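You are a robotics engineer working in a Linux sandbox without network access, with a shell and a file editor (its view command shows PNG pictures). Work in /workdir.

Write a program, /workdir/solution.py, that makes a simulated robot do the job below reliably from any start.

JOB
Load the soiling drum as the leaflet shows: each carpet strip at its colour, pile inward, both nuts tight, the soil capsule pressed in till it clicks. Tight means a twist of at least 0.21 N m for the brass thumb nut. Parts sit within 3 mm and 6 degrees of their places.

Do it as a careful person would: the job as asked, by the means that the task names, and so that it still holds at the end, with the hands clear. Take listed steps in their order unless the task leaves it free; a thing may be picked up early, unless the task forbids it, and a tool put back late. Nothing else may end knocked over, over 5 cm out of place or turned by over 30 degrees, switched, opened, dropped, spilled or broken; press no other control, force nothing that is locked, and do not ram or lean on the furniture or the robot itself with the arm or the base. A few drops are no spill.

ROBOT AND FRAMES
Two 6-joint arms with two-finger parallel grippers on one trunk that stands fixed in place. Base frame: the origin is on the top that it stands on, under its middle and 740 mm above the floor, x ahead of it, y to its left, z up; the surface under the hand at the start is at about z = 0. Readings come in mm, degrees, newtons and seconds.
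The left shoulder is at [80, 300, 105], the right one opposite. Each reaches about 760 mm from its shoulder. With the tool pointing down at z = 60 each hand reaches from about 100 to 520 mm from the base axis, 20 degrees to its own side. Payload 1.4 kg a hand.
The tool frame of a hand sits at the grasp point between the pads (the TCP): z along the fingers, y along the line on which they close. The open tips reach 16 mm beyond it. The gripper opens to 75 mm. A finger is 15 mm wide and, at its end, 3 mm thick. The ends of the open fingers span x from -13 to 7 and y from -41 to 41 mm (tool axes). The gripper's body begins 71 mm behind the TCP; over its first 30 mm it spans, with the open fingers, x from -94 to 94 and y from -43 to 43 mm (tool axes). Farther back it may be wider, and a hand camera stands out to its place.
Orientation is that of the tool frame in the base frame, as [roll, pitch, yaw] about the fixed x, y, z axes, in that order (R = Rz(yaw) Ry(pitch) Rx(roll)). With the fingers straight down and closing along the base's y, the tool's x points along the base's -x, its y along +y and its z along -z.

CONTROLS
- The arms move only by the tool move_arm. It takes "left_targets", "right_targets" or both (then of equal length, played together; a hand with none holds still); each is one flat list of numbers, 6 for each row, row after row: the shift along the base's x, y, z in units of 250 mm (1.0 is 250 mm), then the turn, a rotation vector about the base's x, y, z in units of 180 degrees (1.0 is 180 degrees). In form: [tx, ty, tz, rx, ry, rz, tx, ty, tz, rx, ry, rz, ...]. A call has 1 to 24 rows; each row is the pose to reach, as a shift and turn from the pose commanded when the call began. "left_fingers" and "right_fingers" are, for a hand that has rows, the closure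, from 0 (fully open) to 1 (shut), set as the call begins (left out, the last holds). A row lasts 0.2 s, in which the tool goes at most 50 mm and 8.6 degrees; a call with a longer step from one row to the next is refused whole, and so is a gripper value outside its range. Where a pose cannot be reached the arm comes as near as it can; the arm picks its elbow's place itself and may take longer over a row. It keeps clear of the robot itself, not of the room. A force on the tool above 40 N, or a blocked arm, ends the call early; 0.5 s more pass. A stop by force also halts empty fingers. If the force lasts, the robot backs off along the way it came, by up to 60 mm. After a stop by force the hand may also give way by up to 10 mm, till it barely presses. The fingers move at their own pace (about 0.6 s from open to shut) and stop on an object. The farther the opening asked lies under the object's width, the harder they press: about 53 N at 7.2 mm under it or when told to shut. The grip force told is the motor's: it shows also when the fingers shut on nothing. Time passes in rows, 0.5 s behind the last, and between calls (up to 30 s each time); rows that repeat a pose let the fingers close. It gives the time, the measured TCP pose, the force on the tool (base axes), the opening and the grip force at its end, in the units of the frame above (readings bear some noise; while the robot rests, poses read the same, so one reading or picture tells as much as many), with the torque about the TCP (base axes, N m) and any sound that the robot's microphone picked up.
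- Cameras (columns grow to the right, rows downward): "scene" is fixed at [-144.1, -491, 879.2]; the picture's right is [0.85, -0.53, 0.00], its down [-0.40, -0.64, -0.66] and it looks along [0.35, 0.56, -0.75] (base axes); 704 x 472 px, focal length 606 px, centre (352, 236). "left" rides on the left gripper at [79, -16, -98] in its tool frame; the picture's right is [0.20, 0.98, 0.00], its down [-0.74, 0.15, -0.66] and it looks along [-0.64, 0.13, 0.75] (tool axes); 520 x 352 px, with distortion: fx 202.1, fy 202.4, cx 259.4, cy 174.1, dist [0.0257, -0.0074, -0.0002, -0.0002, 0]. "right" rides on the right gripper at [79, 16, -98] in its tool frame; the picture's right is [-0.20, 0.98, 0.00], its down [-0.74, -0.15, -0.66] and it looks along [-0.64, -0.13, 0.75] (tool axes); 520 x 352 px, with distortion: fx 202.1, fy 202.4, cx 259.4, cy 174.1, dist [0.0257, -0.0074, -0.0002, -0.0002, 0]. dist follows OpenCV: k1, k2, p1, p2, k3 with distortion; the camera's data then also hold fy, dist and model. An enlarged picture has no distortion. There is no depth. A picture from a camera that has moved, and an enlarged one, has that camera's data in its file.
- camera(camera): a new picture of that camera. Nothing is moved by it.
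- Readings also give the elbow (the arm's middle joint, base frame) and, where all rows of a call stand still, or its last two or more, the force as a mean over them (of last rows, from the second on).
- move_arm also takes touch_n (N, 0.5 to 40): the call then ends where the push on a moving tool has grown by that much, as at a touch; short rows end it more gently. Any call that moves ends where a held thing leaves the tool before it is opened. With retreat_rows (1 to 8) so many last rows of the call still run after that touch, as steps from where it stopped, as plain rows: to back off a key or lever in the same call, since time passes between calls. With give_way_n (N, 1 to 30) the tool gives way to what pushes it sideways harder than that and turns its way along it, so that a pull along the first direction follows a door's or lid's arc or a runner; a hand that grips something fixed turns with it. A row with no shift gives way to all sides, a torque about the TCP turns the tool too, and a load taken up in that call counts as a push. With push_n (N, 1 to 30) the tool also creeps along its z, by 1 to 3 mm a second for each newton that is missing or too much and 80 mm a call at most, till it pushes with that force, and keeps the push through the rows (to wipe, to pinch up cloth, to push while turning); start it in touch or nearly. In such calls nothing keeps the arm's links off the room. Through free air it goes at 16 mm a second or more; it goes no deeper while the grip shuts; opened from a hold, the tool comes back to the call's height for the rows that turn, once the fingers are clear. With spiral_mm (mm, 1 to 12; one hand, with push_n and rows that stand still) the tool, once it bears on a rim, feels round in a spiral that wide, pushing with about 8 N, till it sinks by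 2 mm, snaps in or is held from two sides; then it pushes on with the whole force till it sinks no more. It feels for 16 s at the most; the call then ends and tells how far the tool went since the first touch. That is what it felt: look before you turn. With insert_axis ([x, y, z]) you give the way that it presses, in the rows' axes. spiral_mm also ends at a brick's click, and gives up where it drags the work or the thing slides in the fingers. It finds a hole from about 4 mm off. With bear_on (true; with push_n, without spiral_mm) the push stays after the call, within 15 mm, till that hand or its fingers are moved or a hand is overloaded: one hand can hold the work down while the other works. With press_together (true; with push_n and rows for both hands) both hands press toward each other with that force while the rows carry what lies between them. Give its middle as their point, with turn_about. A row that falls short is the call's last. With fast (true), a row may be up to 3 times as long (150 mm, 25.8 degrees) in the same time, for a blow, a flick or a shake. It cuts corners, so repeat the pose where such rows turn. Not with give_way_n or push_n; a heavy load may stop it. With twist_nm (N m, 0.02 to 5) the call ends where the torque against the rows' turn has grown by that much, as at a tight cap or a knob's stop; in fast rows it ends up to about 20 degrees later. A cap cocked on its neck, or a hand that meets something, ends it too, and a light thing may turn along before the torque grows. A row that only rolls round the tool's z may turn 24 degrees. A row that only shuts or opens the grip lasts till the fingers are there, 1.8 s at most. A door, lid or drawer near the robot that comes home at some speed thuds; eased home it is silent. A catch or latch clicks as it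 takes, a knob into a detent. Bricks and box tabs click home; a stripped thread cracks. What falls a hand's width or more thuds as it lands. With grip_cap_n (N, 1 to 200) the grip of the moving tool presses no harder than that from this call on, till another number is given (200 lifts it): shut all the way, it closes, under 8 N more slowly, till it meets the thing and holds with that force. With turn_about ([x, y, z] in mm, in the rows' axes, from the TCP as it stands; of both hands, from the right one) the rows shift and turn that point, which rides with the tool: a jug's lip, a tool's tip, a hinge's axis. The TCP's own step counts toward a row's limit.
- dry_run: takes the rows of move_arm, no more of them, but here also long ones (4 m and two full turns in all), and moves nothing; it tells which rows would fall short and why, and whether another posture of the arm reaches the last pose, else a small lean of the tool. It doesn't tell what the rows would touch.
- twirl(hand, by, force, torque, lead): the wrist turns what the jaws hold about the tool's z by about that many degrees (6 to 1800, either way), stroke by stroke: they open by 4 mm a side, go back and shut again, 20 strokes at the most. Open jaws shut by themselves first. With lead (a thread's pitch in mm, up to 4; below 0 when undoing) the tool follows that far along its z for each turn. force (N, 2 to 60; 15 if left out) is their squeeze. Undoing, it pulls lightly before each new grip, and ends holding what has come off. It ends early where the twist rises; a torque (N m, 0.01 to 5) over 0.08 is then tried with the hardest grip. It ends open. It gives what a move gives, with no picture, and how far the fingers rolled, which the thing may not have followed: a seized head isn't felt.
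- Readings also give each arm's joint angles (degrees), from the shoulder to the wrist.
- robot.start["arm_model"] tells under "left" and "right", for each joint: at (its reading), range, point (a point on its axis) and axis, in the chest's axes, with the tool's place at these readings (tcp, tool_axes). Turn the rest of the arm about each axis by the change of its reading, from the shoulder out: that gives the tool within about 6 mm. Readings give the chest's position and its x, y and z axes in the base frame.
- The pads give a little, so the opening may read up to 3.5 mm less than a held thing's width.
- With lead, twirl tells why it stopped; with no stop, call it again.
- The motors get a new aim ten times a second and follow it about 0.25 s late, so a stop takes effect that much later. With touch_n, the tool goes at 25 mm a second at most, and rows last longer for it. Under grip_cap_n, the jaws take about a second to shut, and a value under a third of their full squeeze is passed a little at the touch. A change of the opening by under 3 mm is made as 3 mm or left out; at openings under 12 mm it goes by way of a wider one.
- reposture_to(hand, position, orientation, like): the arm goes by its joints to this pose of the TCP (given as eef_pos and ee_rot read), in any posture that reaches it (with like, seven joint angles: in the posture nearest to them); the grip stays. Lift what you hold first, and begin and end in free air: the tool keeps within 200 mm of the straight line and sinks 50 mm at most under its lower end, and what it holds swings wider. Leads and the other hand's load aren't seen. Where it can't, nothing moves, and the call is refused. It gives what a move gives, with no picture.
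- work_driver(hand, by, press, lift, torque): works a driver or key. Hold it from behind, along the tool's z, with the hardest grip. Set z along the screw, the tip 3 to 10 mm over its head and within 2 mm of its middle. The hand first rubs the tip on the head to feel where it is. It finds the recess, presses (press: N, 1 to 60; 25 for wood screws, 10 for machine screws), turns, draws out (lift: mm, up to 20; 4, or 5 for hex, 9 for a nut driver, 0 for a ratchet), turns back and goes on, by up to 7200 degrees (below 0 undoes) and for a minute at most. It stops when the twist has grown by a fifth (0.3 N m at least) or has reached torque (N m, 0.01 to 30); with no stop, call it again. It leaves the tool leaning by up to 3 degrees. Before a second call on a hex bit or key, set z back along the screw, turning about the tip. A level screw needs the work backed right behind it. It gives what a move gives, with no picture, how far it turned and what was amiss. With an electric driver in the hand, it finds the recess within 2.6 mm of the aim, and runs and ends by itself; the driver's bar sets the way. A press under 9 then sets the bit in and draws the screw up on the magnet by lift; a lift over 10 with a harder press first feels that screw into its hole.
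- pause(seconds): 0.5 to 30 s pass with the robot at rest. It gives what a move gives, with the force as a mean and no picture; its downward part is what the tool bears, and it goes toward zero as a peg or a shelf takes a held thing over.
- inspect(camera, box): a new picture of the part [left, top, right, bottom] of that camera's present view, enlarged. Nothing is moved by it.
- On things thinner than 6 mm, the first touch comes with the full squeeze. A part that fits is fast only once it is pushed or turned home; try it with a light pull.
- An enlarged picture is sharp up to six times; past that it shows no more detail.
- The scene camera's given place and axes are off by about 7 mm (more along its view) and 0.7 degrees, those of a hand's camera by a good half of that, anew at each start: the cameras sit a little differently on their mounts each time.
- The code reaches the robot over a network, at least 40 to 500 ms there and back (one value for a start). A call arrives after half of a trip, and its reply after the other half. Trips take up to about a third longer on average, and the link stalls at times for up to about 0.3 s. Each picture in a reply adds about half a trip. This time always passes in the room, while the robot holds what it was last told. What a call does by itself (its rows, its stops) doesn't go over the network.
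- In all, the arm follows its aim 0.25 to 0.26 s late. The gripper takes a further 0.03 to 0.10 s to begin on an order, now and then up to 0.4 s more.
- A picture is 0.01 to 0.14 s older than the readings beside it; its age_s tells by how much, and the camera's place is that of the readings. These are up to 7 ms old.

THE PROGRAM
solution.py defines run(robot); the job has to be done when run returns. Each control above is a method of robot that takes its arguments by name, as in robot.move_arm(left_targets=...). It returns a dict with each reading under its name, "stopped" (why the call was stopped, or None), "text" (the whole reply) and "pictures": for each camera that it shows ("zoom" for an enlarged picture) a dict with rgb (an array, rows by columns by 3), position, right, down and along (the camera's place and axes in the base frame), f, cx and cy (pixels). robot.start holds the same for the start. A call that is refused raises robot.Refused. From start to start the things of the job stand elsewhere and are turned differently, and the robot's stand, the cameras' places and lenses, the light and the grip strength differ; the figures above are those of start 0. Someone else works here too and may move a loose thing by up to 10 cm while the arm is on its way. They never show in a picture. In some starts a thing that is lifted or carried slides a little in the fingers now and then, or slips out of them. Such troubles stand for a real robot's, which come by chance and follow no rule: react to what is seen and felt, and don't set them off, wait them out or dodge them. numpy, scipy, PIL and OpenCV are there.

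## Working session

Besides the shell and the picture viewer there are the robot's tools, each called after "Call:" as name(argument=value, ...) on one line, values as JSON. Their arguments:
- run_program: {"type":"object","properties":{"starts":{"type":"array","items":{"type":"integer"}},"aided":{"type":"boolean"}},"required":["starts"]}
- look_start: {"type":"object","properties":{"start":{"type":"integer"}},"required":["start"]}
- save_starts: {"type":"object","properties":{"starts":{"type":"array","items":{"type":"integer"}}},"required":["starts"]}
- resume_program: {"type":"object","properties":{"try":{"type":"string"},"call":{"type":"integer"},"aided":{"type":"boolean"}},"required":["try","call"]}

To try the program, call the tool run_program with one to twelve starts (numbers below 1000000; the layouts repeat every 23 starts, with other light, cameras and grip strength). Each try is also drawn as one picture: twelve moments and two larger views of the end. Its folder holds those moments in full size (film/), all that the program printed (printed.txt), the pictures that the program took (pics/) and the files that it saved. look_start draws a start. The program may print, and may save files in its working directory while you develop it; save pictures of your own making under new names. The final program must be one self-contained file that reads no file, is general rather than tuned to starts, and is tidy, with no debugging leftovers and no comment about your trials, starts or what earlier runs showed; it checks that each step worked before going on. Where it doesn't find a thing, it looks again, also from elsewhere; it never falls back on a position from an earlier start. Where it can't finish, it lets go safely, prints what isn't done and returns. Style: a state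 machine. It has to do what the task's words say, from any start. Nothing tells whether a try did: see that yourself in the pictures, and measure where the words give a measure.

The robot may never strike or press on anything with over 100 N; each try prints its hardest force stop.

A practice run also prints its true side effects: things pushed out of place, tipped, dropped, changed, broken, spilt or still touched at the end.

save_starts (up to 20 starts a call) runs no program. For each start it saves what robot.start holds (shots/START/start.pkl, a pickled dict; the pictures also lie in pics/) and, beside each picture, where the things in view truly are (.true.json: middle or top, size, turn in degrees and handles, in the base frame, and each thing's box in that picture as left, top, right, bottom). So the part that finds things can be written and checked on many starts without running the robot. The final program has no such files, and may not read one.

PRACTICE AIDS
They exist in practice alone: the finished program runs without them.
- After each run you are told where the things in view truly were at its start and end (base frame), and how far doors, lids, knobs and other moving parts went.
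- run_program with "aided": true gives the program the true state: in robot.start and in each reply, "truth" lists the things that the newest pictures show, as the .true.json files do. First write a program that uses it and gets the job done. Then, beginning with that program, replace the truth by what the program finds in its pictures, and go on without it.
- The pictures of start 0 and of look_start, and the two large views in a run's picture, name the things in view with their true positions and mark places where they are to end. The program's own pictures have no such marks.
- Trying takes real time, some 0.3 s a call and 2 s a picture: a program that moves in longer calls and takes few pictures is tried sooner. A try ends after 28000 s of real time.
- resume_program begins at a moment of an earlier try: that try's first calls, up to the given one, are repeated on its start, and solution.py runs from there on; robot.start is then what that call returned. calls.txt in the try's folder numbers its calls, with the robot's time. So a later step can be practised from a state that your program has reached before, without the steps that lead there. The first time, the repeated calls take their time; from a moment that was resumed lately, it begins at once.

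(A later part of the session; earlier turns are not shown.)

```bash
cd /workdir && cat src/54_loose.py
```

```text
class LoosePart(Part):
    """A part that lies anywhere on the top, and may be moved while the hand is on its way."""

    stands_alone = True
    shape = None
    size = 0.0
    level = 0.0
    turn = 0
    spread = (5, 5, 1.2, 0.5, 0.5, 5)
    opening = FULL_OPENING
    force = 200.0
    seen = None

    def __init__(self, bench, *arms):
        super().__init__(bench, arms[0])
        self.arms = arms
        self.tried = []
        self.grasp = None

    def spots(self, view):
        """Places in this view where the part may be."""
        raise NotImplementedError

    def grasps(self):
        """Arms and tool poses that grip the part where it lies, the better ones first."""
        raise NotImplementedError

    def rough_grasps(self):
        """Those that will do to draw the part out of a cramped place."""
        return ()

    def extent(self, T, margin):
        return apply(T, grid(*[(-self.size - margin, self.size + margin)] * 2, (0,)))

    def fit(self, view, guess, reach, turn):
        """The part's pose, if it lies within this reach and turn of the guess."""
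        step, yaws = max(1.5, reach / 12), span(turn, 8)
        guess = at(z=self.level - guess[2, 3]) @ guess
        start = search(view, self.shape, around(guess, step, reach, reach, 2 * (self.spread[2] // 2), yaws), step)
        fit = Fit([(view, self.shape)], start, self.spread, (3.5, 2.2, 1.5, 1, 0.7))
        dbg('fit', self.name, P6(fit.T), P6(inv(guess) @ fit.T)[:3], fit.hits, round(fit.share, 2))
        return fit.T if fit.share > 0.42 and fit.hits > 24 else None

    def spot_in(self, arm, view):
        """The part's pose, if it is at one of the likely places of this view."""
        seen = [self.bench.drum[:3, 3]]
        for spot in self.spots(view):
            fresh = norm(spot[:2] - seen[0][:2]) > FLANGE_R and norm(np.array(seen) - spot, axis=1).min() > 12
            if fresh and len(seen) < 5:
                seen.append(spot)
                guess = at(spot[0], spot[1], self.level)
                found = self.fit(arm.look(self.extent(guess, 30)), guess, 20, self.turn)
                if found is not None:
                    return found
        return None

    def find(self):
        self.picked_at = None
        for arm in dict.fromkeys([*self.arms, self.bench.left, self.bench.right]):
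            self.bench.take_over(arm)
            arm.rise()
            arm.grip(FULL_OPENING)
            for view in self.bench.scan(arm, None if self.lying is None else self.lying[:3, 3]):
                found = self.spot_in(arm, view)
                if found is not None:
                    self.lying = upright(found) if tilt_of(found) < 6 else found
                    return self.choose_grasp()
        raise Trouble("it is not found")

    def best_of(self, grasps):
        """The first untried grasp with room enough round it, else the one with the most."""
        best, room = None, 0.0
        for arm, T in grasps:
            clearance = min(12.0, self.bench.clearance(arm, T, self.opening))
            fresh = all(other is not arm or norm(gap(T, tried)) > 5 for other, tried in self.tried)
            if fresh and clearance > room and arm.comes_down_to(T):
                self.bench.take_over(arm)
                if arm.keeps_clear(T):
                    best, room = (arm, T), clearance
        return best

    def choose_grasp(self):
        best = self.best_of(self.grasps())
        self.cramped = best is None
        best = best or self.best_of(self.rough_grasps())
        self.tried = [] if best is None else self.tried + [best]
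        if best is None:
            raise Trouble("it cannot be gripped where it lies")
        self.arm, self.grasp = best[0], inv(self.lying) @ best[1]
        dbg('grasp', self.arm.side, self.cramped, P6(best[1])[:3], bearing(-best[1][:3, 0]), tilt_of(best[1]))

    def pick(self):
        arm = self.arm
        self.bench.take_over(arm)
        arm.rise()
        arm.travel(arm.raised(self.lying @ self.grasp, SAFE_Z))
        arm.grip(self.opening)
        for height, reach in ((55, 30), (25, 8)):
            arm.travel(arm.eased(at(z=height) @ self.lying @ self.grasp), stride=20)
            found = self.fit(arm.look(self.extent(self.lying, reach + 8)), self.lying, reach, 0)
            if found is None:
                raise Trouble("it is no longer where it was")
            self.lying = found
        self.take(self.grasp, self.force)
        arm.lift(18)

    def free_place(self):
        """A bare place with room round it, which both arms reach, as a pose for the tool that grips the part."""
        bench, arm = self.bench, self.arm
        middle = (bench.left.foot + bench.right.foot) / 2
        keep_off = [(bench.drum[:3, 3], FLANGE_R + 90), (middle, 110), (bench.left.foot, 175), (bench.right.foot, 175)]
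        points = [middle + (x, y, 0) for x, y in grid(np.arange(60, 200, 20), span(220, 20))]
        points = [p for p in points if all(norm((p - q)[:2]) > room for q, room in keep_off)]
        points.sort(key=lambda p: norm(p - self.lying[:3, 3]))
        for view in bench.scan(arm, points[0]):
            for point in (p for p in points if norm(p - view.eye) < 400 and is_bare(view, p * (1, 1, 0), 48)):
                T = at(*point[:2], self.level) @ rz(arm.azimuth(point) - bearing(-self.grasp[:3, 0])) @ self.grasp
                if arm.comes_down_to(T) and arm.keeps_clear(T):
                    return T
        raise Trouble("there is no free place to draw it to")

    def draw_out(self):
        place = self.free_place()
        dbg('place', P6(place)[:3])
        self.pick()
        self.picked_at = place
        self.put_back()
        self.lying = upright(place @ inv(self.grasp))


def middles(patches):
    return [patch.mean(0) for patch in sorted(patches, key=len, reverse=True)]


class FallenStrip(LoosePart):
    """A strip that lies on a face. The left hand lays it out, the right one holds it up for the left."""

    widths = (44, 54)
    size = 48.0
    turn = 90
    opening = 68.0
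    force = 18.0
    carry_z = SAFE_Z
    pile_up = False

    def __init__(self, strip):
        super().__init__(strip.bench, strip.bench.left, strip.bench.right)
        self.name, self.strip, self.lying = strip.name, strip, strip.lying

    @property
    def level(self):
        return 1.5 if self.pile_up else 9.5

    def shape(self, eye):
        return flat_strip_shape(eye, self.pile_up)

    def spots(self, view):
        mask = (warm_mask(view) & ~colour_mask(view, "orange", 0.7)).astype(np.uint8)
        for T in self.bench.standing.values():
            corners = view.project(apply(T, grid((-5, 13), (-28, 28), (-70, 3))))
            cv2.fillConvexPoly(mask, cv2.convexHull(corners.astype(np.int32)), 0)
        mask = cv2.morphologyEx(mask, cv2.MORPH_OPEN, np.ones((9, 9), np.uint8))
        return middles(blobs(view, mask, self.level, 700, 7000))

    def fit(self, view, guess, reach, turn):
        """It may lie on the top or on the rack, or lean on that."""
        tints, ray = view.tints(0.2), view.eye - guess[:3, 3]
        rises, pitches = ((0, 14, 28), (-25, 0, 25)) if turn else ((0,), (0,))
        poses = [around(pose(ray * z / ray[2]) @ guess, 5, reach, reach, 0, span(turn, 9), (0,), pitches) for z in rises]
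        start = search(tints, self.shape, np.concatenate(poses), 5)
        self.pile_up = speckle(view, start) > 0.02
        start = search(tints, self.shape, around(start, 2.5, 5, 5, 10, span(6, 3), span(10, 10), span(14, 7)), 2.5)
        fit = Fit([(tints, self.shape)], start, (5, 5, 8, 8, 8, 5), (4, 2.5, 1.5, 1), contrast=5)
        dbg('fit', self.name, P6(fit.T), tilt_of(fit.T), fit.hits, round(fit.share, 2), speckle(view, start))
        if fit.share < 0.72 or fit.hits < 22 or tilt_of(fit.T) > 36:
            return None
        if fit.T[2, 3] > 15 or tilt_of(fit.T) > 10:
            return fit.T
        return pose(view.on_level(view.project(fit.T[:3, 3]), self.level)[0]) @ rz(bearing(fit.T[:3, 0]))

    def across(self, end, along, lean):
        """The grasp by the long edges, the fingertips just under the backing."""
        return self.lying @ rz(end) @ pinch((along, 0, max(-4.5, -self.lying[2, 3])), 0, lean, FINGERTIP)

    def grasps(self):
        if self.lying[2, 3] < 15 and tilt_of(self.lying) < 6:
            for lean, end in grid((8, 16), (0, 180)):
                yield self.bench.right, self.across(end, -12, lean)

    def rough_grasps(self):
        for lean, along, end in grid((8, 0, 16, -10, 26, -20, 36), (-12, -28, 4, 20), (0, 180)):
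            yield self.bench.left, self.across(end, along, lean)

    def hand_over(self):
        """The left hand takes the held strip by its upper end."""
        strip, arm = self.strip, self.strip.arm
        guess = self.carried @ rz(180 * (self.held[0, 0] > 0)) @ at(x=43) @ ry(90) @ rz(180 * self.pile_up)
        arm.travel(arm.raised(guess @ at(z=45) @ strip.grasp, 240))
        arm.grip(44)
        arm.travel(guess @ at(z=45) @ strip.grasp, stride=20)
        view = arm.look(apply(guess, grid((-20, 25), (-40, 40), (-100, 15)))).tints(0.4)
        start = search(view, strip_edge_shape, around(guess, 2, 12, 8, 10, (0,), (0,), span(6, 2)), 2)
        fit = Fit([(view, strip_edge_shape)], guess, (8, 4, 5, 2, 4, 2), (3, 2, 1, 0.5), start, 4)
        dbg('offered', P6(inv(guess) @ fit.T), fit.hits, round(fit.share, 2))
        if fit.share < 0.4:
            raise Trouble("it is not seen in the right hand")
        strip.lying, in_rack = fit.T, strip.picked_at
        strip.take(strip.grasp)
        strip.picked_at = in_rack

    def place(self):
        arm, left = self.arm, self.bench.left
        arm.rise()
        arm.travel(pinch((arm.foot + left.foot) / 2 + (110, 0, 120), arm.azimuth(left.foot) + 15, 68, 0))
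        try:
            self.hand_over()
        except Trouble:
            self.strip.let_go(20)
            left.lift(50)
            self.bench.park(left)
            raise
        self.let_go(16)
        arm.shift(-70 * arm.tool[:3, 2])

    def check(self):
        self.bench.park(self.arm)
        return self.strip.in_hand()


class Tumbler(LoosePart):
    name = "tumbler"
    widths = (34, 48)
    shape = staticmethod(tumbler_shape)
    size = 30.0
    turn = 56
    opening = 62.0
    LEAN = 23.0
    LOWEST_HAND_Z = 51.0

    def spots(self, view):
        return middles(blobs(view, merged(colour_mask(view, "yellow", 0.5), 9), TUMBLER_Z, 750, 3500))

    def across(self, yaw, lean):
        """The grasp across the upper balls at this heading in the tumbler's frame."""
        middle = 7.25 * np.cos(np.radians(3 * (yaw - 60))) * heading(yaw) + UP * BALLS[0, 2]
        return self.lying @ pinch(middle, yaw, lean, 12.5)

    def grasps(self):
        for lean in (self.LEAN, self.LEAN + 5, self.LEAN - 5):
            for arm in self.arms:
                for yaw in (60, 180, 300):
                    yield arm, self.across(yaw, lean)

    def rough_grasps(self):
        for lean, askew, yaw in grid((0, 12, 24, 34), (0, 30, 10, -10, 20, -20), range(0, 360, 60)):
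            for arm in self.arms:
                yield arm, self.across(yaw + askew, lean)

    def measure(self):
        """See how the tumbler sits in the fingers."""
        view = self.arm.look(apply(self.carried, grid((-35, 35), (-35, 35), (0, 40))))
        start = search(view, tumbler_shape, around(self.carried, 1.5, 3, 3, 3, (0,), span(8, 4), span(8, 4)), 1.5)
        fit = Fit([(view, tumbler_shape)], self.carried, (2, 2, 2, 6, 6, 4), (3, 2, 1, 0.7), start)
        dbg('held', P6(inv(self.carried) @ fit.T), round(fit.share, 2), self.arm.width)
        if fit.share > 0.5:
            self.held = inv(self.arm.tool) @ fit.T

    def approach(self):
        """The hand's heading in the drum: the balls then lie as in the leaflet, and the camera misses the studs."""
        drum = self.bench.drum
        yaws = bearing(drum[:3, 0]) + np.array([76.5, 196.5, 316.5])
        return yaws[np.abs(wrap(yaws - self.arm.azimuth(drum[:3, 3]))).argmin()]

    def over(self, z):
        """The tool pose that has the tumbler on the drum's axis with its lowest point at the height z."""
        middle = apply(self.bench.drum, UP * z)
        askew = wrap(bearing((pinch((0, 0, 0), 0, self.LEAN) @ self.held)[:3, 0]) - 60, 120)
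        tool = pinch((0, 0, 0), self.approach() - np.clip(askew, -16, 8), self.LEAN, 0)
        foot, balls = (tool @ self.held)[:3, 3], apply(tool @ self.held, BALLS)
        return self.arm.eased(pose(middle) @ at(-foot[0], -foot[1], BALL_R - balls[:, 2].min()) @ tool, middle)

    def sink_to(self, target):
        """Steer to this pose inside the drum by the sight of the drum."""
        arm = self.arm
        if arm.tool[2, 3] > target[2, 3] + 15:
            arm.lower(at(z=11) @ target)
            self.bench.glance(arm)
        strain = np.zeros(6)
        for _ in range(4):
            strain += arm.settle(target, 0.8, 3)
            held_up = norm(strain[:3]) > 10
            if held_up:
                arm.glide(nudged(arm.tool, -0.7 * strain))
            self.bench.glance(arm)
            dbg('sunk', arm.force, gap(target, arm.tool), arm.tool[2, 3], norm(strain[:3]))
            if held_up or norm(gap(arm.tool @ at(z=25), target @ at(z=25))[:2]) < 1.1:
                break
        if arm.tool[2, 3] > target[2, 3] + 9:
            raise Trouble("the hand does not get down into the drum")

    def set_down(self):
        """Let go just over the floor. The fingers would bear on the strips if the hand went any lower."""
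        self.sink_to(self.over(FLOOR_Z + max(2.5, self.LOWEST_HAND_Z - self.over(FLOOR_Z)[2, 3])))
        dbg('lag', self.arm.force, P6(inv(self.bench.drum) @ self.carried), self.arm.tool[2, 3])
        self.let_go(4.5)
        self.arm.lift(50)

    def place(self):
        arm = self.arm
        arm.rise(self.carry_z)
        arm.travel(self.over(STUD_TOP + 15))
        arm.glide(self.over(STUD_TOP - 15))
        self.bench.sight_drum(arm)
        self.measure()
        arm.settle(self.over(FLANGE_Z), 1.5, 2)
        self.set_down()

    def check(self):
        self.bench.overview()
        floor = self.bench.drum @ at(z=FLOOR_Z)
        view = self.bench.left.look(self.extent(floor, 20)).tints(0.4)
        start = search(view, tumbler_shape, around(floor, 2, 18, 18, 0, span(self.turn, 8)), 2)
        fit = Fit([(view, tumbler_shape)], start, (5, 5, 0.5, 0.5, 0.5, 5), (3, 2, 2), contrast=4)
        dbg('check', P6(inv(floor) @ fit.T), fit.hits, round(fit.share, 2))
        self.seen = at(z=FLOOR_Z - fit.T[2, 3]) @ upright(fit.T) if fit.share > 0.42 else None
        return self.seen is not None and norm(gap(floor, self.seen)[:2]) < 2.3

    def mend(self):
        """Take it again and set it in the middle. Turned toward a corner, the fingers get down far enough."""
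        if self.seen is None:
            return False
        arm = self.arm = self.bench.left
        askew = wrap(bearing(self.seen[:3, 0]) + 60 - self.approach(), 120)
        pair = apply(self.seen, UP * BALLS[0, 2]) + 7.25 * heading(self.approach() + askew)
        yaw, mouth = self.approach() + 13.5, apply(self.bench.drum, UP * (FLOOR_Z + STRIP_LENGTH))
        middle = mouth + 7 * heading(yaw) + UP * (pair[2] - mouth[2])
        if abs(askew) > 15 or norm(pair - middle) > 9:
            raise Trouble("it lies where the fingers cannot take it")
        swing = np.degrees(np.cross(pair - middle, UP) / (mouth[2] - pair[2]))
        grasp = pose(mouth, swing) @ pose(-mouth) @ pinch(middle, yaw, self.LEAN + 2, 12.5)
        arm.travel(arm.eased(at(z=95) @ grasp))
        arm.grip(47)
        self.sink_to(grasp)
        if not self.widths[0] < arm.grip(0, 20.0) < self.widths[1]:
            raise Trouble("the grip missed")
        self.held = at(y=-apply(inv(arm.tool), pair)[1]) @ inv(arm.tool) @ self.seen
        dbg('pinched', arm.width, apply(self.held, BALLS[::2]).ravel())
        arm.shift(UP * 5)
        self.set_down()
        return True


class Ring(LoosePart):
    name = "seal ring"
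    widths = (5, 12.5)
    shape = staticmethod(ring_shape)
    size = RING_OUTER
    spread = (5, 5, 6, 2, 2, 0.1)
    opening = 34.0

    def spots(self, view):
        """The centres of circles through the orange patches."""
        found = []
        for patch in sorted(blobs(view, colour_mask(view, "orange", 0.6), 8, 900, 15000), key=len, reverse=True):
            xy = patch[:, :2]
            x, y, rest = np.linalg.lstsq(np.c_[2 * xy, np.ones(len(xy))], (xy ** 2).sum(1), rcond=None)[0]
            if 55 ** 2 < rest + x * x + y * y < 95 ** 2:
                found.append(np.array([x, y, 0]))
        return found

    def grasps(self):
        """By the wall, with the ring to the left of the fingers."""
        middle = self.lying[:3, 3]
        for lean, roll in grid((0, 10, 20, 30), (-55, -70, -40, -85, -25, -10, 10, 30)):
            yaw = self.arm.azimuth(middle) + roll
            yield self.arm, pinch(middle + (RING_INNER + RING_OUTER) / 2 * heading(yaw - 90) + UP * 8, yaw, lean)

    def measure(self):
        arm = self.arm
        view = arm.look()
        start = search(view, ring_shape, around(self.carried, 1.5, 4, 4, 6, (0,), span(4, 2), span(4, 2)), 1.5)
        fit = Fit([(view, ring_shape)], self.carried, (3, 3, 3, 3, 3, 0.1), (3, 2, 1, 0.7), start)
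        dbg('held', P6(inv(self.carried) @ fit.T), round(fit.share, 2), arm.width)
        if fit.share > 0.4:
            self.held = inv(arm.tool) @ fit.T

    def over(self, z):
        """The tool pose that has the ring round the drum's axis at the height z."""
        drum = self.bench.drum
        side = min((0, 180), key=lambda a: norm(apply(drum, 70 * heading(a)) - self.arm.foot))
        ring = drum @ at(z=z) @ rz(side - bearing(inv(self.held)[:3, 3]))
        return self.arm.eased(ring @ inv(self.held), ring[:3, 3], 1.5)

    def place(self):
        arm = self.arm
        arm.rise(self.carry_z)
        arm.travel(arm.drawn_in(270), self.over(STUD_TOP + 18))
        self.bench.sight_drum(arm)
        self.measure()
        arm.settle(self.over(STUD_TOP + 8))
        arm.settle(self.over(97))
        self.bench.sight_drum(arm)
        self.measure()
        arm.settle(self.over(COLLAR_Z + 5), 0.6, 3)
        dbg('aim', P6(inv(self.bench.drum) @ self.carried))
        arm.lower(self.over(FLANGE_Z), 3, 6)
        arm.stir(2.0, 1.5)
        dbg('lag', P6(inv(self.bench.drum) @ self.carried), arm.force)
        self.let_go(6)
        self.bench.landmarks["drum"] = np.eye(4), ringed_drum_shape
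        self.bench.landmarks.update({way: (at(0, way * STUD_R), stud_shape) for way in (-1, 1)})
        arm.lift(45)

    def check(self):
        view = self.bench.watch()
        seat = self.bench.drum @ at(z=FLANGE_Z)
        start = search(view, ring_shape, around(seat, 1.5, 12, 12, 3), 1.5)
        fit = Fit([(view, ring_shape)], seat, (6, 6, 3, 3, 3, 0.1), (3, 1.5, 0.8), start)
        off = inv(seat) @ fit.T
        dbg('check', P6(off), fit.share)
        self.seen = fit.T if fit.share > 0.4 else None
        return self.seen is not None and norm(off[:2, 3]) < 2.3 and tilt_of(off) < 1.1

    def mend(self):
        """A ring that rides on the collar stands out on its low side. Push that in, clear of the studs."""
        if self.seen is None:
            return False
        arm, drum = self.arm, self.bench.drum
        off = inv(drum) @ self.seen
        sides = [*range(-60, 61, 5), *range(120, 241, 5)]
        outward = drum[:3, :3] @ max(map(heading, sides), key=lambda side: side @ (off[:3, 3] + 200 * off[:3, 2]))
        yaw = arm.azimuth(drum[:3, 3]) + wrap(bearing(outward) + 90 - arm.azimuth(drum[:3, 3]), 180)

        def tips(radius, z):
            point = drum[:3, 3] + outward * radius + UP * z
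            return arm.eased(pinch(point, yaw, 0, FINGERTIP), point)

        clear = RING_OUTER + norm(off[:2, 3]) + 13
        arm.travel(tips(clear, SAFE_Z))
        arm.grip(0, 20.0)
        arm.settle(tips(clear, FLANGE_Z + 7), 1.5, 2)
        arm.glide(tips(RING_OUTER + 1, FLANGE_Z + 7), 3)
        arm.glide(tips(clear, FLANGE_Z + 12))
        arm.rise()
        return True

    def secure(self):
        self.bench.landmarks["ring"] = at(*(inv(self.bench.drum) @ self.seen)[:2, 3], FLANGE_Z), ring_rim_shape


class Lid(LoosePart):
    name = "lid"
    widths = (30, 39)
    shape = staticmethod(lid_shape)
    size = 85.0
    turn = 90
    opening = 56.0
    LEAN = 25.0

    def spots(self, view):
        return middles(blobs(view, dark_mask(view), KNOB_TOP / 2, 650, 2200))

    def fit(self, view, guess, reach, turn):
        knob = search(view, knob_shape, around(guess, 1.5, reach, reach), 1.5)
        knob = Fit([(view, knob_shape)], knob, (5, 5, 1, 0.3, 0.3, 0.1), (3, 2, 1))
        if knob.share < 0.6:
            return None
        start = search(view, holes_shape, around(knob.T, 1.5, 3, 3, 0, span(max(turn, 4), 1)), 1.0)
        fit = Fit([(view, lid_shape)], start, (5, 5, 2, 0.7, 0.7, 3), (3, 2, 1, 0.7), contrast=5)
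        dbg('fit', self.name, P6(fit.T), P6(inv(guess) @ fit.T)[:3], fit.hits, round(fit.share, 2), knob.share)
        return upright(fit.T) if fit.share > 0.5 else None

    def grasps(self):
        """By the knob, turned so that the arm reaches the drum and the camera sees both holes there."""
        drum = self.bench.drum
        toward = wrap(self.arm.azimuth(drum[:3, 3]) - bearing(drum[:3, 0]), 180)
        for roll, turn in grid((20, 10, 0, 30), (0, 180)):
            yield self.arm, self.lying @ pinch(UP * (KNOB_TOP - 11), toward - roll * np.sign(toward) + turn, self.LEAN)

    def measure(self, eye):
        """See from the camera of the arm eye where the held lid is."""
        guess = self.carried
        view = eye.look(apply(guess, spokes(12) * (LID_R + 8) + UP * LID_TOP))
        holes = holes_shape if eye is self.arm else near_hole_shape
        start = search(view, lid_body_shape, around(guess, 1.5, 6, 6, 7.5, (0,), span(3, 1.5), span(3, 1.5)), 1.5)
        body = Fit([(view, lid_body_shape)], guess, (3, 3, 3, 3, 3, 0.01), (2, 1, 0.6), start, 5)
        start = search(view, holes, around(body.T, 0.75, y=1.5, yaws=span(6, 0.4)), 0.75)
        fit = Fit([(view, lid_body_shape), (view, holes)], guess, (2, 2, 2, 3, 3, 3), (1.2, 0.8, 0.6), start, 5)
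        dbg('held', eye.side, P6(inv(guess) @ fit.T), round(fit.share, 2), self.arm.width)
        dbg('   at', P6(inv(self.bench.drum) @ fit.T))
        if fit.share < 0.35:
            raise Trouble("it is not seen in the hand")
        self.held = inv(self.arm.tool) @ fit.T

    def seat(self, lid):
        """The lid's place nearest to this pose."""
        return max((self.bench.drum @ rz(a) for a in (0, 180)), key=lambda T: T[:3, 0] @ lid[:3, 0])

    def holes(self):
        """The mouths of the held lid's holes, measured from the tops of their studs."""
        ends = grid((0,), (-STUD_R, STUD_R), (0,))
        return apply(inv(self.seat(self.carried)) @ self.carried, ends) - ends - UP * STUD_TOP

    def over(self, z):
        """The tool pose that has the lid's holes over the studs, its foot at the height z."""
        drum = self.bench.drum
        lids = [drum @ at(z=z) @ rz(a) for a in (0, 180)]
        lid = min(lids, key=lambda T: (T @ inv(self.held))[:3, 0] @ heading(self.arm.azimuth(drum[:3, 3])))
        return self.arm.eased(lid @ inv(self.held), lid[:3, 3], 1.5)

    def thread(self, eye):
        """Line the holes up just over the studs and set them on. True if both studs went in."""
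        arm = self.arm
        arm.glide(self.over(STUD_TOP + 9))
        for _ in range(4):
            arm.settle(self.over(STUD_TOP + 5), 0.6, 2)
            self.measure(eye)
            dbg('holes', self.holes().ravel())
            if norm(self.holes()[:, :2], axis=1).max() < 1.0:
                break
        arm.shift(-UP * (self.holes()[:, 2].mean() + 5), stride=3)
        for radius in (0.0, 3.0, 4.5):
            if radius:
                arm.stir(radius, 1.5)
            self.measure(eye)
            dbg('lag', arm.force, self.holes().ravel())
            if self.holes()[:, 2].max() < -2.2:
                return True
        arm.lift(20)
        self.measure(eye)
        return False

    def place(self):
        arm, eye = self.arm, self.bench.left
        if self.carried[2, 3] < LID_Z:
            self.measure(arm)
        self.bench.watch()
        arm.rise(self.carry_z)
        arm.travel(self.over(STUD_TOP + 18))
        self.measure(eye)
        if not any(self.thread(eye) for _ in range(3)):
            raise Trouble("it does not go over the studs")
        lag = arm.lower(self.over(LID_Z - 2), 4)
        dbg('lag', lag, arm.force, self.holes().ravel())
        if lag > 12:
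            raise Trouble("it sticks on the studs")
        self.let_go(14)
        arm.lift(30)

    def check(self):
        self.bench.park(self.arm)
        view = self.bench.watch()
        seat = self.bench.drum @ at(z=LID_Z)
        fit = Fit([(view, lid_body_shape)], seat, (3, 3, 5, 3, 3, 1), (5, 3, 1.5, 0.8), contrast=5)
        off = inv(seat) @ fit.T
        dbg('check', P6(off), fit.share)
        self.lying = fit.T
        return fit.share > 0.5 and norm(off[:3, 3]) < 2.5 and tilt_of(off) < 1.5

    def secure(self):
        self.bench.landmarks["lid"] = at(*(inv(self.bench.drum) @ self.lying)[:2, 3], LID_Z), lid_body_shape
```

```bash
cd /workdir && cat src/50_bench.py src/60_job.py
```

```text
# ---------------------------------------------------------------- the bench

# Viewpoints: swing toward the other arm, radius, height, lean.
SCANS = [(45, 180, 190, 16), (5, 180, 190, 16), (80, 180, 190, 16), (-35, 180, 190, 16),
         (60, 140, 150, 5), (10, 140, 150, 5), (-35, 260, 200, 22), (20, 280, 200, 22), (60, 280, 200, 22),
         (0, 370, 190, 18)]
PARKED = (-20, 180, 200, 20)

# Postures over the drum that calibrate an arm: roll, distance short of the middle, height, lean.
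POSTURES = {"left": [(0, 20, 190, 12), (-70, 0, 180, 10), (30, -50, 165, 8), (80, 0, 175, 8), (0, 80, 160, 10)],
            "right": [(0, 110, 180, 20), (-50, 40, 160, 22), (50, 40, 160, 22), (0, 30, 160, 24)]}


# Points of a finger in the tool frame: x, its thickness there, z.
GRIPPER = [(6, 4, 16), (-8, 4, 16), (6, 13, -24), (-36, 13, -26), (-62, 16, -39),
           (6, 20, -60), (-27, 20, -62), (-60, 20, -63), (-94, 20, -65)]


class Bench(Rig):
    """The robot with what it knows of the drum."""

    def __init__(self, robot):
        super().__init__(robot)
        self.drum = None
        self.rack = {}
        self.standing = {}
        self.landmarks = {"drum": (np.eye(4), drum_shape)}

    def shape(self, eye):
        """The drum's outline with that of the parts that sit on it."""
        return np.vstack([placed(T, shape(apply(inv(T), eye))) for T, shape in self.landmarks.values()])

    def park(self, arm):
        arm.rise()
        target = arm.eased(arm.station(*PARKED))
        if norm(gap(arm.tool, target)[:3]) > 40:
            arm.travel(target)

    def other(self, arm):
        return self.right if arm is self.left else self.left

    def take_over(self, arm):
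        """Get the other arm out of this one's way."""
        self.park(self.other(arm))

    def clearance(self, arm, T, opening):
        """How far the gripper at T stays from the drum, the rack, its strips, the mast and the arms' feet."""
        fingers = [(x, way * (opening / 2 + thick), z) for way in (-1, 1) for x, thick, z in GRIPPER]
        camera = arm.mount[:3, 3] + grid((-14, 14), (-14, 14), (-14, 14))
        points = apply(T, np.vstack([fingers, grid((-30, 0, 30), (-25, 0, 25), (-71,)), camera]))
        mast = np.mean([a.foot - a.root for a in (self.left, self.right)], 0)
        posts = [(self.drum[:3, 3], FLANGE_R + 2, 135), (mast, 55, 60), (mast, 30, 400),
                 (arm.foot, 60, 170), (self.other(arm).foot, 85, 400)]
        posts += [(place[:3, 3], 25, RACK_Z) for place in self.standing.values()]
        if T[2, 3] < 32:
            posts += [(place[:3, 3], 45, 35) for place in self.rack.values()]
        return min(np.maximum(norm(points[:, :2] - middle[:2], axis=1) - radius, points[:, 2] - top).min()
                   for middle, radius, top in posts)

    def scan(self, arm, toward=None):
        """Pictures from one viewpoint after another, beginning with those that face this point."""
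        stations = [arm.eased(arm.station(*station)) for station in SCANS]
        if toward is not None:
            stations.sort(key=lambda T: norm(apply(T, (0, 0, 250))[:2] - toward[:2]))
        arm.rise()
        for station in stations:
            arm.travel(station)
            yield arm.look()

    def find_fingers(self, arm):
        for inward in (60, 20, 85):
            arm.travel(arm.station(inward, 170, 150, 5))
            if arm.find_fingers():
                return self.park(arm)
        raise Trouble("the %s fingers are not seen clearly" % arm.side)

    def spot_drum(self, arm, view):
        """Correct the arm's pose roughly by the drum's marks. True if they are in this view."""
        T = find_drum(view)
        if T is None:
            return False
        dbg('found', arm.side, P6(T))
        if self.drum is None:
            self.drum = at(z=-T[2, 3]) @ upright(T)
        T = max((T @ rz(a) for a in (0, 120, 240)), key=lambda T: T[:3, 0] @ self.drum[:3, 0])
        arm.sighted(self.drum @ inv(T) @ view.T, False)
        return True

    def find_drum(self):
        if not any(self.spot_drum(self.left, view) for view in self.scan(self.left)):
            raise Trouble("the drum is not found")

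    def fit_drum(self, view, wide):
        """The better of two fits: from where the drum should be, and from the best place round that."""
        poses = around(self.drum, 4, 40, 40, 20, span(4, 4)) if wide else around(self.drum, 3, 9, 9, 9)
        fits = [Fit([(view, self.shape)], self.drum, (20, 20, 20, 4, 4, 4), (6, 4, 3, 2, 1.5, 0.8, 0.5), start)
                for start in (self.drum, search(view, self.shape, poses, 4 if wide else 3))]
        return max(fits, key=lambda fit: fit.hits)

    def sight_drum(self, arm, learn=False):
        """Look at the drum and correct the arm's pose by it. Returns the view."""
        expected = [self.drum]
        for wide in (False, True):
            view = arm.look(apply(self.drum, spokes(12) * (FLANGE_R + (40 if wide else 10)) + UP * FLANGE_Z))
            fit = self.fit_drum(view, wide)
            off = min(norm(gap(T @ at(z=FLANGE_Z), fit.T @ at(z=FLANGE_Z))) for T in expected)
            expected.append(fit.T)
            dbg('drum', arm.side, gap(self.drum, fit.T), fit.hits, round(fit.share, 2))
            if fit.hits > 70 and fit.share > (0.3 if off < 3.5 else 0.5):
                view.T = self.drum @ inv(fit.T) @ view.T
                arm.sighted(view.T, learn)
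                return view
        raise Trouble("the drum is not seen clearly")

    def glance(self, arm, learn=False):
        """Correct the arm's pose by the drum if enough of that is in view."""
        with contextlib.suppress(Trouble):
            self.sight_drum(arm, learn)

    def overview(self):
        """Look down into the drum with the left hand. Returns the view."""
        arm, middle = self.left, self.drum[:3, 3]
        self.take_over(arm)
        arm.rise()
        yaw = arm.azimuth(middle)
        arm.travel(arm.eased(arm.leaned(middle + 25 * heading(yaw) + UP * SAFE_Z, yaw, 0)))
        return self.sight_drum(arm)

    def watch(self):
        """Look at the drum with the left hand from aside, clear of the right hand's way. Returns the view."""
        arm, middle = self.left, self.drum[:3, 3]
        yaw = arm.azimuth(middle) - 25
        target = arm.eased(pinch(middle - 130 * heading(yaw) + UP * 240, yaw, 30, 0))
        if norm(gap(arm.tool, target)[:3]) > 15:
            arm.rise()
            arm.travel(target)
            arm.grip(FULL_OPENING)
        return self.sight_drum(arm)

    def calibrate(self, arm):
        middle = self.drum[:3, 3]
        azimuth = arm.azimuth(middle)
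        views = []
        for roll, back, z, lean in POSTURES[arm.side]:
            arm.travel(arm.eased(arm.leaned(middle - back * heading(azimuth) + UP * z, azimuth + roll, lean)))
            if not views:
                self.spot_drum(arm, arm.look())
            views.append(self.sight_drum(arm, True))
        dbg(arm.terms)
        return views

    def find_studs(self, views):
        """The marks repeat after a third of a turn; the studs tell which way the drum stands."""
        fits = [Fit([(view, studs_shape) for view in views], self.drum @ rz(a), [0.3] * 6, (1.5, 1))
                for a in (0, 120, 240)]
        dbg('studs', [fit.hits for fit in fits])
        self.drum = self.drum @ rz(120 * np.argmax([fit.hits for fit in fits]))

    def find_rack(self):
        """Note the strips' places by colour and number, the far ones first."""
        for view in self.scan(self.left):
            rack = find_rack(view)
            if rack is not None:
                for colour, places in RACK.items():
                    places = sorted(upright(rack) @ places, key=lambda T: -norm(T[:3, 3] - self.left.foot))
                    self.rack.update({(colour, index): T for index, T in enumerate(places)})
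                self.standing = dict(self.rack)
                return
        raise Trouble("the strips are not found")
# ---------------------------------------------------------------- the state machine

class Job:
    """Each state is a method that does its step and names the next state."""

    TRIES = 7

    def __init__(self, robot):
        self.bench = Bench(robot)
        self.parts = None
        self.failures = 0
        self.falls = 0
        self.state = "wake"

    @property
    def part(self):
        return self.parts[0]

    def note(self, trouble):
        print("%s, %s: %s" % (self.part.name if self.parts else "bench", self.state, trouble))
        self.failures += 1

    def step(self):
        snap(self, self.state)
        dbg('==', self.state, self.part.name if self.parts else '')
        try:
            self.state = getattr(self, self.state)()
        except Trouble as trouble:
            self.note(trouble)
            self.state = "end" if self.state == "stop" else "recover" if self.failures < self.TRIES else "stop"

    def wake(self):
        bench = self.bench
        for arm in (bench.left, bench.right):
            bench.park(arm)
        for arm in (bench.left, bench.right):
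            bench.find_fingers(arm)
        return "survey"

    def survey(self):
        bench = self.bench
        bench.find_drum()
        bench.find_studs(bench.calibrate(bench.left))
        bench.take_over(bench.right)
        bench.calibrate(bench.right)
        strips = [Strip(bench, colour, i) for colour in ("cream", "red") for i in range(3)]
        nut = Nut(bench)
        self.parts = [*strips, Tumbler(bench, bench.left, bench.right), Ring(bench, bench.left),
                      Lid(bench, bench.right), nut, Nut(bench, nut), Capsule(bench)]
        return "find"

    def find(self):
        self.part.find()
        return "draw_out" if self.part.cramped else "pick"

    def find_fallen(self):
        """A strip that has toppled is a step of its own, which ends with the strip in the left hand."""
        self.part.fallen = False
        strip = FallenStrip(self.part)
        strip.find()
        self.parts.insert(0, strip)
        self.falls, self.failures = self.falls + 1, 0
        return "draw_out" if strip.cramped else "pick"

    def draw_out(self):
        self.part.draw_out()
        self.failures += 1
        return "find"

    def pick(self):
        self.part.pick()
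        return "place"

    def place(self):
        self.part.place()
        return "check"

    def check(self):
        if self.part.check():
            return "secure"
        self.note("it is not in its place")
        return "mend" if self.failures < self.TRIES else "stop"

    def mend(self):
        return "check" if self.part.mend() else "find"

    def secure(self):
        self.part.secure()
        self.parts.pop(0)
        self.failures = 0
        return "stop" if not self.parts else "place" if self.part.in_hand() else "find"

    def recover(self):
        """Get clear, and go on from where the part now is."""
        if self.parts is None:
            return "wake"
        part = self.part
        if part.fallen and self.falls < self.TRIES:
            return "find_fallen"
        self.bench.call("pause", seconds=0.5)
        if not part.in_hand():
            part.let_go()
        part.arm.lift(30)
        if part.in_hand() and part.stands_alone and (part.cramped or self.failures % 2 == 0):
            part.put_back()
            return "find"
        return "place" if part.in_hand() else "find" if part.picked_at is None else "check"

    def stop(self):
        if self.parts is None:
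            print("Not done: the whole job")
        elif self.parts:
            print("Not done:", ", ".join(dict.fromkeys(part.name for part in self.parts)))
            if self.part.in_hand():
                self.part.put_back()
            self.part.let_go()
        for arm in (self.bench.left, self.bench.right):
            self.bench.park(arm)
        return "end"


def run(robot):
    job = Job(robot)
    while job.state != "end":
        job.step()
```

```bash
cd /workdir && cat src/40_arm.py; cat dev/dropstrip.py
```

```text
# ---------------------------------------------------------------- arms

JOINTS = [0, 1, 3, 4, 5, 6]
FULL_OPENING = 75.0
FINGERTIP = 16.0
SAFE_Z = 160.0


def rodrigues(axis, angles):
    """Rotations about one axis, one for each angle."""
    K = np.cross(np.eye(3), axis)
    a = np.radians(angles)[:, None, None]
    return np.eye(3) + np.sin(a) * K + (1 - np.cos(a)) * (K @ K)


class Chain:
    """An arm's kinematics as the robot tells them."""

    def __init__(self, model, chest):
        self.home = np.array(model["at"])[JOINTS]
        self.limits = np.array(model["range"])[JOINTS]
        self.points = np.array(model["point"])[JOINTS] + chest
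        self.axes = unit(np.array(model["axis"])[JOINTS])
        self.tool = pose(np.array(model["tcp"]) + chest, turn_of(np.array(model["tool_axes"]).T))

    def forward(self, q):
        """Tool poses and Jacobians for rows of joint angles."""
        T = np.tile(np.eye(4), (len(q), 1, 1))
        axes, points = [], []
        for i, (axis, point) in enumerate(zip(self.axes, self.points)):
            axes.append(T[:, :3, :3] @ axis)
            points.append(T[:, :3, :3] @ point + T[:, :3, 3])
            link = np.tile(np.eye(4), (len(q), 1, 1))
            link[:, :3, :3] = rodrigues(axis, q[:, i] - self.home[i])
            link[:, :3, 3] = point - link[:, :3, :3] @ point
            T = T @ link
        T = T @ self.tool
        axes, points = np.stack(axes, 2), np.stack(points, 2)
        return T, np.concatenate([np.radians(np.cross(axes, T[:, :3, 3:] - points, axis=1)), axes], 1)

    def solve(self, target, q, forward=None):
        """Joint angles for a pose, searched from q, or None."""
        for _ in range(30):
            T, J = (a[0] for a in (forward or self.forward)(q[None]))
            error = gap(T, target)
            if np.abs(error).max() < 0.01:
                return q
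            step = np.linalg.solve(J.T @ J + 1e-3 * np.eye(6), J.T @ error)
            q = q + step * min(1, 25 / np.abs(step).max())
        return None


class Arm:
    """One arm. Its poses are true ones: the readings corrected by what its camera has seen."""

    # Spread of the error terms: joint offsets, stand, tool offset, camera turn, sag and play.
    SPREAD = np.r_[[2.0] * 6, [15.0] * 3, [1.2] * 3, [1.2] * 3, [0.5] * 3, [0.3] * 4, [0.15] * 6]

    def __init__(self, rig, side):
        self.rig, self.side = rig, side
        start = rig.reply
        self.chain = Chain(start["arm_model"][side], np.array(start["chest position"]))
        self.root = self.chain.points[0] * (1, 1, 0)
        self.terms = np.zeros(len(self.SPREAD))
        self.sightings = []
        self.fix = np.eye(4)
        self.play = np.zeros(6)
        self.load_width = 0.0
        self.q = self.chain.home
        self.update()
        self.optics = start["pictures"][side]
        self.mount = inv(self.reading) @ View(self.optics).T

    # ---- readings and the error model

    def update(self):
        reply = self.rig.reply
        turn = Rotation.from_euler("xyz", reply[self.side + "_ee_rot"], degrees=True)
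        self.reading = pose(reply[self.side + "_eef_pos"], turn.as_rotvec(degrees=True))
        q = np.array(reply[self.side + "_joint angles"])[JOINTS]
        refined = self.chain.solve(self.reading, q)
        q = q if refined is None else refined
        self.play = np.clip(self.play + (q - self.q) / 0.15, -1, 1)
        self.q = q
        self.width = reply[self.side + "_width"]
        self.force = np.array(reply[self.side + "_wrist_force"])

    def model(self, q, play=0.0, terms=None):
        """True tool poses, and Jacobians, for rows of joint readings."""
        terms = self.terms if terms is None else terms
        J = self.chain.forward(q)[1]
        sag = J[:, 2] * np.r_[0, terms[18:22], 0]
        T = self.chain.forward(q + terms[:6] + sag + terms[22:] * play)[0]
        stand = pose(self.root + terms[6:9], terms[9:12]) @ pose(-self.root)
        return stand @ T @ pose(terms[12:15]), J

    def lens(self, terms=None):
        """The camera's pose in the tool frame."""
        turn = (self.terms if terms is None else terms)[15:18]
        return pose((6, 0, 5), turn) @ pose((-6, 0, -5)) @ self.mount

    @property
    def foot(self):
        return self.root + self.terms[6:9] * (1, 1, 0)

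    @property
    def tool(self):
        return self.fix @ self.model(self.q[None], self.play)[0][0]

    @property
    def camera(self):
        return self.tool @ self.lens()

    def sighted(self, camera, learn):
        """Take the camera's true pose, as found from the drum, for this posture."""
        if learn and all(np.abs(self.q - q).max() > 3 for q, _, _ in self.sightings):
            self.sightings.append((self.q, self.play, camera))
            self.calibrate()
        self.fix = camera @ inv(self.model(self.q[None], self.play)[0][0] @ self.lens())

    def calibrate(self):
        q, play, cameras = (np.array(a) for a in zip(*self.sightings))
        focus = inv(self.mount) @ at(z=50)

        def misfit(terms):
            off = inv(cameras @ focus) @ self.model(q, play, terms)[0] @ self.lens(terms) @ focus
            turn = Rotation.from_matrix(off[:, :3, :3]).as_rotvec(degrees=True)
            error = np.c_[off[:, :3, 3] / 0.4, turn / 0.2]
            return np.r_[(error / (1 + (error / 4) ** 2) ** 0.25).ravel(), terms / self.SPREAD]

        self.terms = least_squares(misfit, self.terms, x_scale=self.SPREAD, max_nfev=8).x

    # ---- planning

    def joints_for(self, target, margin=2.5, near=None):
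        """The joint readings at which the tool truly has this pose, or None."""
        if near is None:
            near = self.chain.home.copy()
            azimuth = bearing(target[:3, 3] - self.foot)
            near[0] += azimuth * self.chain.axes[0, 2]
            near[5] += wrap(bearing(-target[:3, 0]) - azimuth) * np.sign(self.chain.axes[5, 2])
        q = self.chain.solve(inv(self.fix) @ target, near, self.model)
        low, high = self.chain.limits.T
        return q if q is not None and (q > low + margin).all() and (q < high - margin).all() else None

    def reaches(self, *targets, margin=2.5):
        return all(self.joints_for(T, margin) is not None for T in targets)

    def azimuth(self, point):
        return bearing(np.asarray(point) - self.foot)

    def leaned(self, point, yaw, lean):
        """The pose at point with the fingers down, turned by yaw, leaning away from the shoulder."""
        return pose(point, -lean * heading(self.azimuth(point) + 90)) @ rz(yaw) @ FINGERS_DOWN

    def station(self, inward, radius, z, lean):
        """A pose at this radius from the foot, swung toward the other arm by inward."""
        yaw = -inward * np.sign(self.foot[1])
        return self.leaned(self.foot + radius * heading(yaw) + UP * z, yaw, lean)

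    def eased(self, T, pivot=None, margin=3.0):
        """T with as little extra lean, about the pivot, as the wrist needs."""
        pivot = T[:3, 3] if pivot is None else pivot
        for lean in [*range(8), *range(8, 61, 3)]:
            leaning = pose(pivot, -lean * heading(self.azimuth(pivot) + 90)) @ pose(-pivot) @ T
            if self.reaches(leaning, margin=margin):
                return leaning
        raise OutOfReach("a place is out of the %s arm's reach" % self.side)

    def raised(self, T, z):
        return self.eased(at(z=z - T[2, 3]) @ T)

    def drawn_in(self, radius):
        """The tool's pose, brought in to this distance from the foot."""
        out = (self.tool[:3, 3] - self.foot) * (1, 1, 0)
        return self.eased(pose(unit(out) * min(0, radius - norm(out))) @ self.tool)

    def comes_down_to(self, T):
        """Whether the tool can come straight down to this pose, keeping its lean for the last part."""
        if not self.reaches(T, at(z=18) @ T, margin=3):
            return False
        try:
            return all(tilt_of(self.raised(T, z)) < 60 for z in (T[2, 3] + 55, SAFE_Z + 10))
        except OutOfReach:
            return False

    def keeps_clear(self, T):
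        """Whether the robot lets this arm come near its own body as far as this pose needs, and a little more."""
        goals = [self.joints_for(P, 0.0) for P in (self.raised(T, SAFE_Z), at(z=20) @ T, T)]
        if any(q is None for q in goals):
            return False
        path = list(self.chain.forward(np.vstack([np.linspace(self.q, goals[0], 5), goals[1:]]))[0])
        path += [at(x, y, -5) @ path[-1] for x, y in grid((-4, 4), (-4, 4))]
        text = self.rig.ask("dry_run", **self.targets([gap(self.reading, P) for P in path[1:]]))["text"]
        short = re.search(r"short: row ([\d, ]+)", text)
        return short is None or max(map(int, re.findall(r"\d+", short[1]))) < 5

    # ---- moving

    def targets(self, rows):
        return {self.side + "_targets": (np.asarray(rows, float) / ([250.0] * 3 + [180.0] * 3)).ravel().tolist()}

    def send(self, rows, **options):
        """Play rows of shifts and turns, counted from the present command."""
        reply = self.rig.call("move_arm", **self.targets(rows), **options)
        if self.load_width and (self.width < self.load_width or "left the tool" in (reply["stopped"] or "")):
            self.load_width = 0.0
            raise Trouble("it slipped out of the hand")
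        return reply

    def push(self, step):
        """Move the command on by this step, wherever the hand is held up. True if nothing stopped the arm."""
        shares = np.linspace(0, 1, int(norm(step) / 20) + 3)[1:]
        return not self.send([np.r_[step * share, 0, 0, 0] for share in [*shares, 1]])["stopped"]

    def follow(self, joints, **options):
        """Pass through these joint readings. True if nothing stopped the arm."""
        path = self.chain.forward(np.array(joints))[0]
        origin = self.chain.forward(self.q[None])[0][0]
        for first in range(0, len(path), 23):
            part = path[first:first + 23]
            if self.send([gap(origin, T) for T in [*part, part[-1]]], **options)["stopped"]:
                return False
            origin = part[-1]
        return True

    def travel(self, *targets, stride=38.0):
        """Swing by the joints through these poses."""
        joints, q = [], self.q
        for target in targets:
            goal = self.joints_for(target, 0.0)
            if goal is None:
                raise OutOfReach("a pose is out of the %s arm's reach" % self.side)
            fine = np.linspace(q, goal, 41)
            path = self.chain.forward(fine)[0]
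            steps = np.array([gap(a, b) for a, b in zip(path, path[1:])])
            pace = np.maximum(norm(steps[:, :3], axis=1) / stride, norm(steps[:, 3:], axis=1) / 7.5).max()
            joints += list(np.linspace(q, goal, int(pace * 40) + 2)[1:])
            q = goal
        far = norm(gap(self.tool, targets[-1])[:3]) > 100
        if not self.follow(joints) or norm(gap(self.tool, targets[-1])[:3]) > 30:
            raise Trouble("the %s arm was stopped on its way" % self.side)
        if far:
            self.fix = np.eye(4)

    def glide(self, target, stride=15.0, **options):
        """Go to a pose in a straight line. True if nothing stopped the arm."""
        now = self.fix @ self.model(self.q[None])[0][0]
        step = gap(self.tool, target)
        count = int(max(norm(step[:3]) / stride, norm(step[3:]) / 5)) + 1
        joints = [self.q]
        for i in range(1, count + 1):
            joints.append(self.joints_for(nudged(now, step * i / count), -1.0, joints[-1]))
            if joints[-1] is None:
                raise OutOfReach("a line is out of the %s arm's reach" % self.side)
        return self.follow(joints[1:], **options)

    def settle(self, target, within=1.0, tries=4):
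        """Glide to a pose and take out what friction leaves. Returns how far the command ran ahead of the hand."""
        start, asked = self.tool, np.zeros(6)
        for i in range(tries):
            error = gap(self.tool, target)
            if norm(error[:3]) < within and norm(error[3:]) < 0.6 * within:
                break
            step = error * (0.75 if i else 1.0)
            asked += step
            if not self.glide(nudged(self.tool, step)):
                raise Trouble("the %s hand met something" % self.side)
        return asked - gap(start, self.tool)

    def lower(self, target, stride=5.0, touch=8.0):
        """Go down to a pose, ready to meet something. Returns how far the hand stays above it."""
        for attempt in range(4):
            before = self.tool[2, 3]
            # The joints' friction can pass for a touch, but then the hand gets further at the next attempt.
            if self.glide(target, stride, touch_n=touch) or (attempt and before - self.tool[2, 3] < 2):
                break
            if self.tool[2, 3] - target[2, 3] < 2:
                break
        return self.tool[2, 3] - target[2, 3]

    def lift(self, height):
        """Go straight up, leaning only as far as the wrist needs."""
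        try:
            self.glide(self.eased(at(z=height) @ self.tool, margin=0.5), 20)
        except OutOfReach:
            self.push(UP * height)

    def rise(self, z=SAFE_Z):
        """Go straight up to at least this height."""
        for _ in range(3):
            if self.tool[2, 3] < z - 7:
                self.lift(z - self.tool[2, 3])

    def stir(self, radius, press):
        """Bear down by press and circle ever wider, so that what is held finds its hole."""
        rows = [np.r_[radius * (0.35 + 0.65 * k / 21) * heading(48 * k) - UP * press, 0, 0, 0] for k in range(22)]
        self.send(rows + [(0, 0, -press, 0, 0, 0)] * 2)

    def shift(self, step, **options):
        return self.glide(nudged(self.tool, np.r_[step, 0, 0, 0]), **options)

    def roll(self, angle, stride=22.0, **options):
        """Turn about the tool's z, clockwise seen from behind. Returns how far the hand turned."""
        count, before = int(abs(angle) / stride) + 1, self.reading
        steps = [*range(1, count + 1), count]
        self.send([np.r_[0, 0, 0, before[:3, 2] * angle * i / count] for i in steps], **options)
        return wrap(bearing((inv(before) @ self.reading)[:3, 0]) - angle / 2) + angle / 2

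    def grip(self, opening, force=200.0):
        self.load_width = 0.0
        closure = float(np.clip(1 - opening / FULL_OPENING, 0, 1))
        self.send(np.zeros((5, 6)), grip_cap_n=force, **{self.side + "_fingers": closure})
        return self.width

    # ---- looking

    def look(self, points=None, most=4.0):
        """A picture of the hand's camera, enlarged round these points if there are any."""
        plain = View(self.optics, self.camera)
        if points is not None:
            pixels = np.clip(plain.project(points), 0, plain.size)
            low, high = pixels.min(0), pixels.max(0)
            zoom = min(most, (plain.size / (high - low + 1)).min())
            if zoom > 1.2:
                half = plain.size / zoom / 2
                middle = np.clip((low + high) / 2, half, plain.size - half)
                box = np.round(np.r_[middle - half, middle + half]).astype(int).tolist()
                return View(self.rig.ask("inspect", camera=self.side, box=box)["pictures"]["zoom"], plain.T)
        return View(self.rig.ask("camera", camera=self.side)["pictures"][self.side], plain.T)

    def find_fingers(self):
        """Measure where the camera sits from the outline of the fingertips. True if they were seen."""
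        sights = []
        for opening in (20, FULL_OPENING):
            shape = finger_shape(self.grip(opening))
            view = self.look(apply(self.tool, grid((6,), (-60, 60), (-25, 20))))
            view.T = self.mount
            sights.append((view, shape))
        start = search(*sights[0], around(np.eye(4), 1.5, 9, 9, 9), 1.5)
        fit = Fit(sights, np.eye(4), (5, 5, 5, 0.5, 0.5, 0.5), (3, 2, 1, 0.5, 0.3), start)
        dbg('fingers', self.side, P6(fit.T), fit.share)
        if fit.share > 0.7:
            self.mount = inv(fit.T) @ self.mount
        return fit.share > 0.7


class Rig:
    """The robot: its calls and its arms."""

    def __init__(self, robot):
        self.robot = robot
        self.reply = robot.start
        self.left, self.right = Arm(self, "left"), Arm(self, "right")

    def ask(self, name, **arguments):
        try:
            return getattr(self.robot, name)(**arguments)
        except self.robot.Refused as refusal:
            raise Trouble("%s was refused: %s" % (name, refusal))

    def call(self, name, **arguments):
        self.reply = self.ask(name, **arguments)
        self.left.update()
        self.right.update()
        return self.reply
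def tell(tag):
    dbg(tag,[(t['name'][:5],np.round(t['centre']).tolist(),round(t['yaw']),round(t['tilt'])) for t in _D.get('truth',[]) if 'strip' in t['name'] and (abs(t['centre'][2]-48.5)>1.5 or t['tilt']>4)])
def main(job):
    import random
    rnd=random.Random(int(abs(job.bench.reply['left_eef_pos'][2]*100+job.bench.reply['right_eef_pos'][2]*1000)))
    todo=set() if RESUME else {'cream strip %d'%rnd.randint(1,3),'red strip %d'%rnd.randint(1,3)}
    if RESUME and not isinstance(job.bench.rack,dict):
        b=job.bench; rack=b.rack; b.rack={}; job.falls=0
        for colour, places in RACK.items():
            places = sorted(rack @ places, key=lambda T: -norm(T[:3, 3] - b.left.foot))
            b.rack.update({(colour, index): T for index, T in enumerate(places)})
        b.standing={(p.colour,p.index):b.rack[p.colour,p.index] for p in job.parts[1:] if isinstance(p,Strip)}
        job.state='find'
    lost=False
    while job.state!='end':
        if job.state=='place' and job.part.name in todo:
            p=job.part; arm=p.arm; todo.remove(p.name); b=job.bench
            if rnd.random()<0.6:
                h=rnd.uniform(0,50); share=-h
                arm.lift(h); arm.load_width=0
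                arm.glide(arm.raised(arm.tool,arm.tool[2,3]+40),20,left_fingers=0.7)
            else:
                arm.rise(185); arm.travel(arm.raised(arm.tool,p.carry_z))
                q=arm.joints_for(p.over(STUD_TOP+10),0.0); share=rnd.uniform(0,0.45)
                path=list(np.linspace(arm.q,q,31)[1:]); k=int(share*30)
                if k: arm.follow(path[:k])
                arm.load_width=0
                arm.follow(path[k:k+6],left_fingers=0.7)
            arm.grip(0)
            print('DROP',p.name,round(share,2))
            job.note('dropped'); job.state='recover'; lost=True
        if job.state=='stop' and job.parts and isinstance(job.part,(Strip,FallenStrip)) and todo:
            name=job.part.name; print('GIVEN UP',name)
            if job.part.in_hand(): job.part.put_back()
            job.parts=[p for p in job.parts if p.name!=name]; job.failures=0; job.state='find'
        if job.state=='secure' and isinstance(job.part,Strip) and not todo:
            print('DONE',job.part.name); job.parts=[]; job.state='stop'
        if job.parts and isinstance(job.part,Tumbler): job.parts=[]; job.state='stop'
        job.step()
        if job.parts and isinstance(job.part,FallenStrip): tell('TRUTH')
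```

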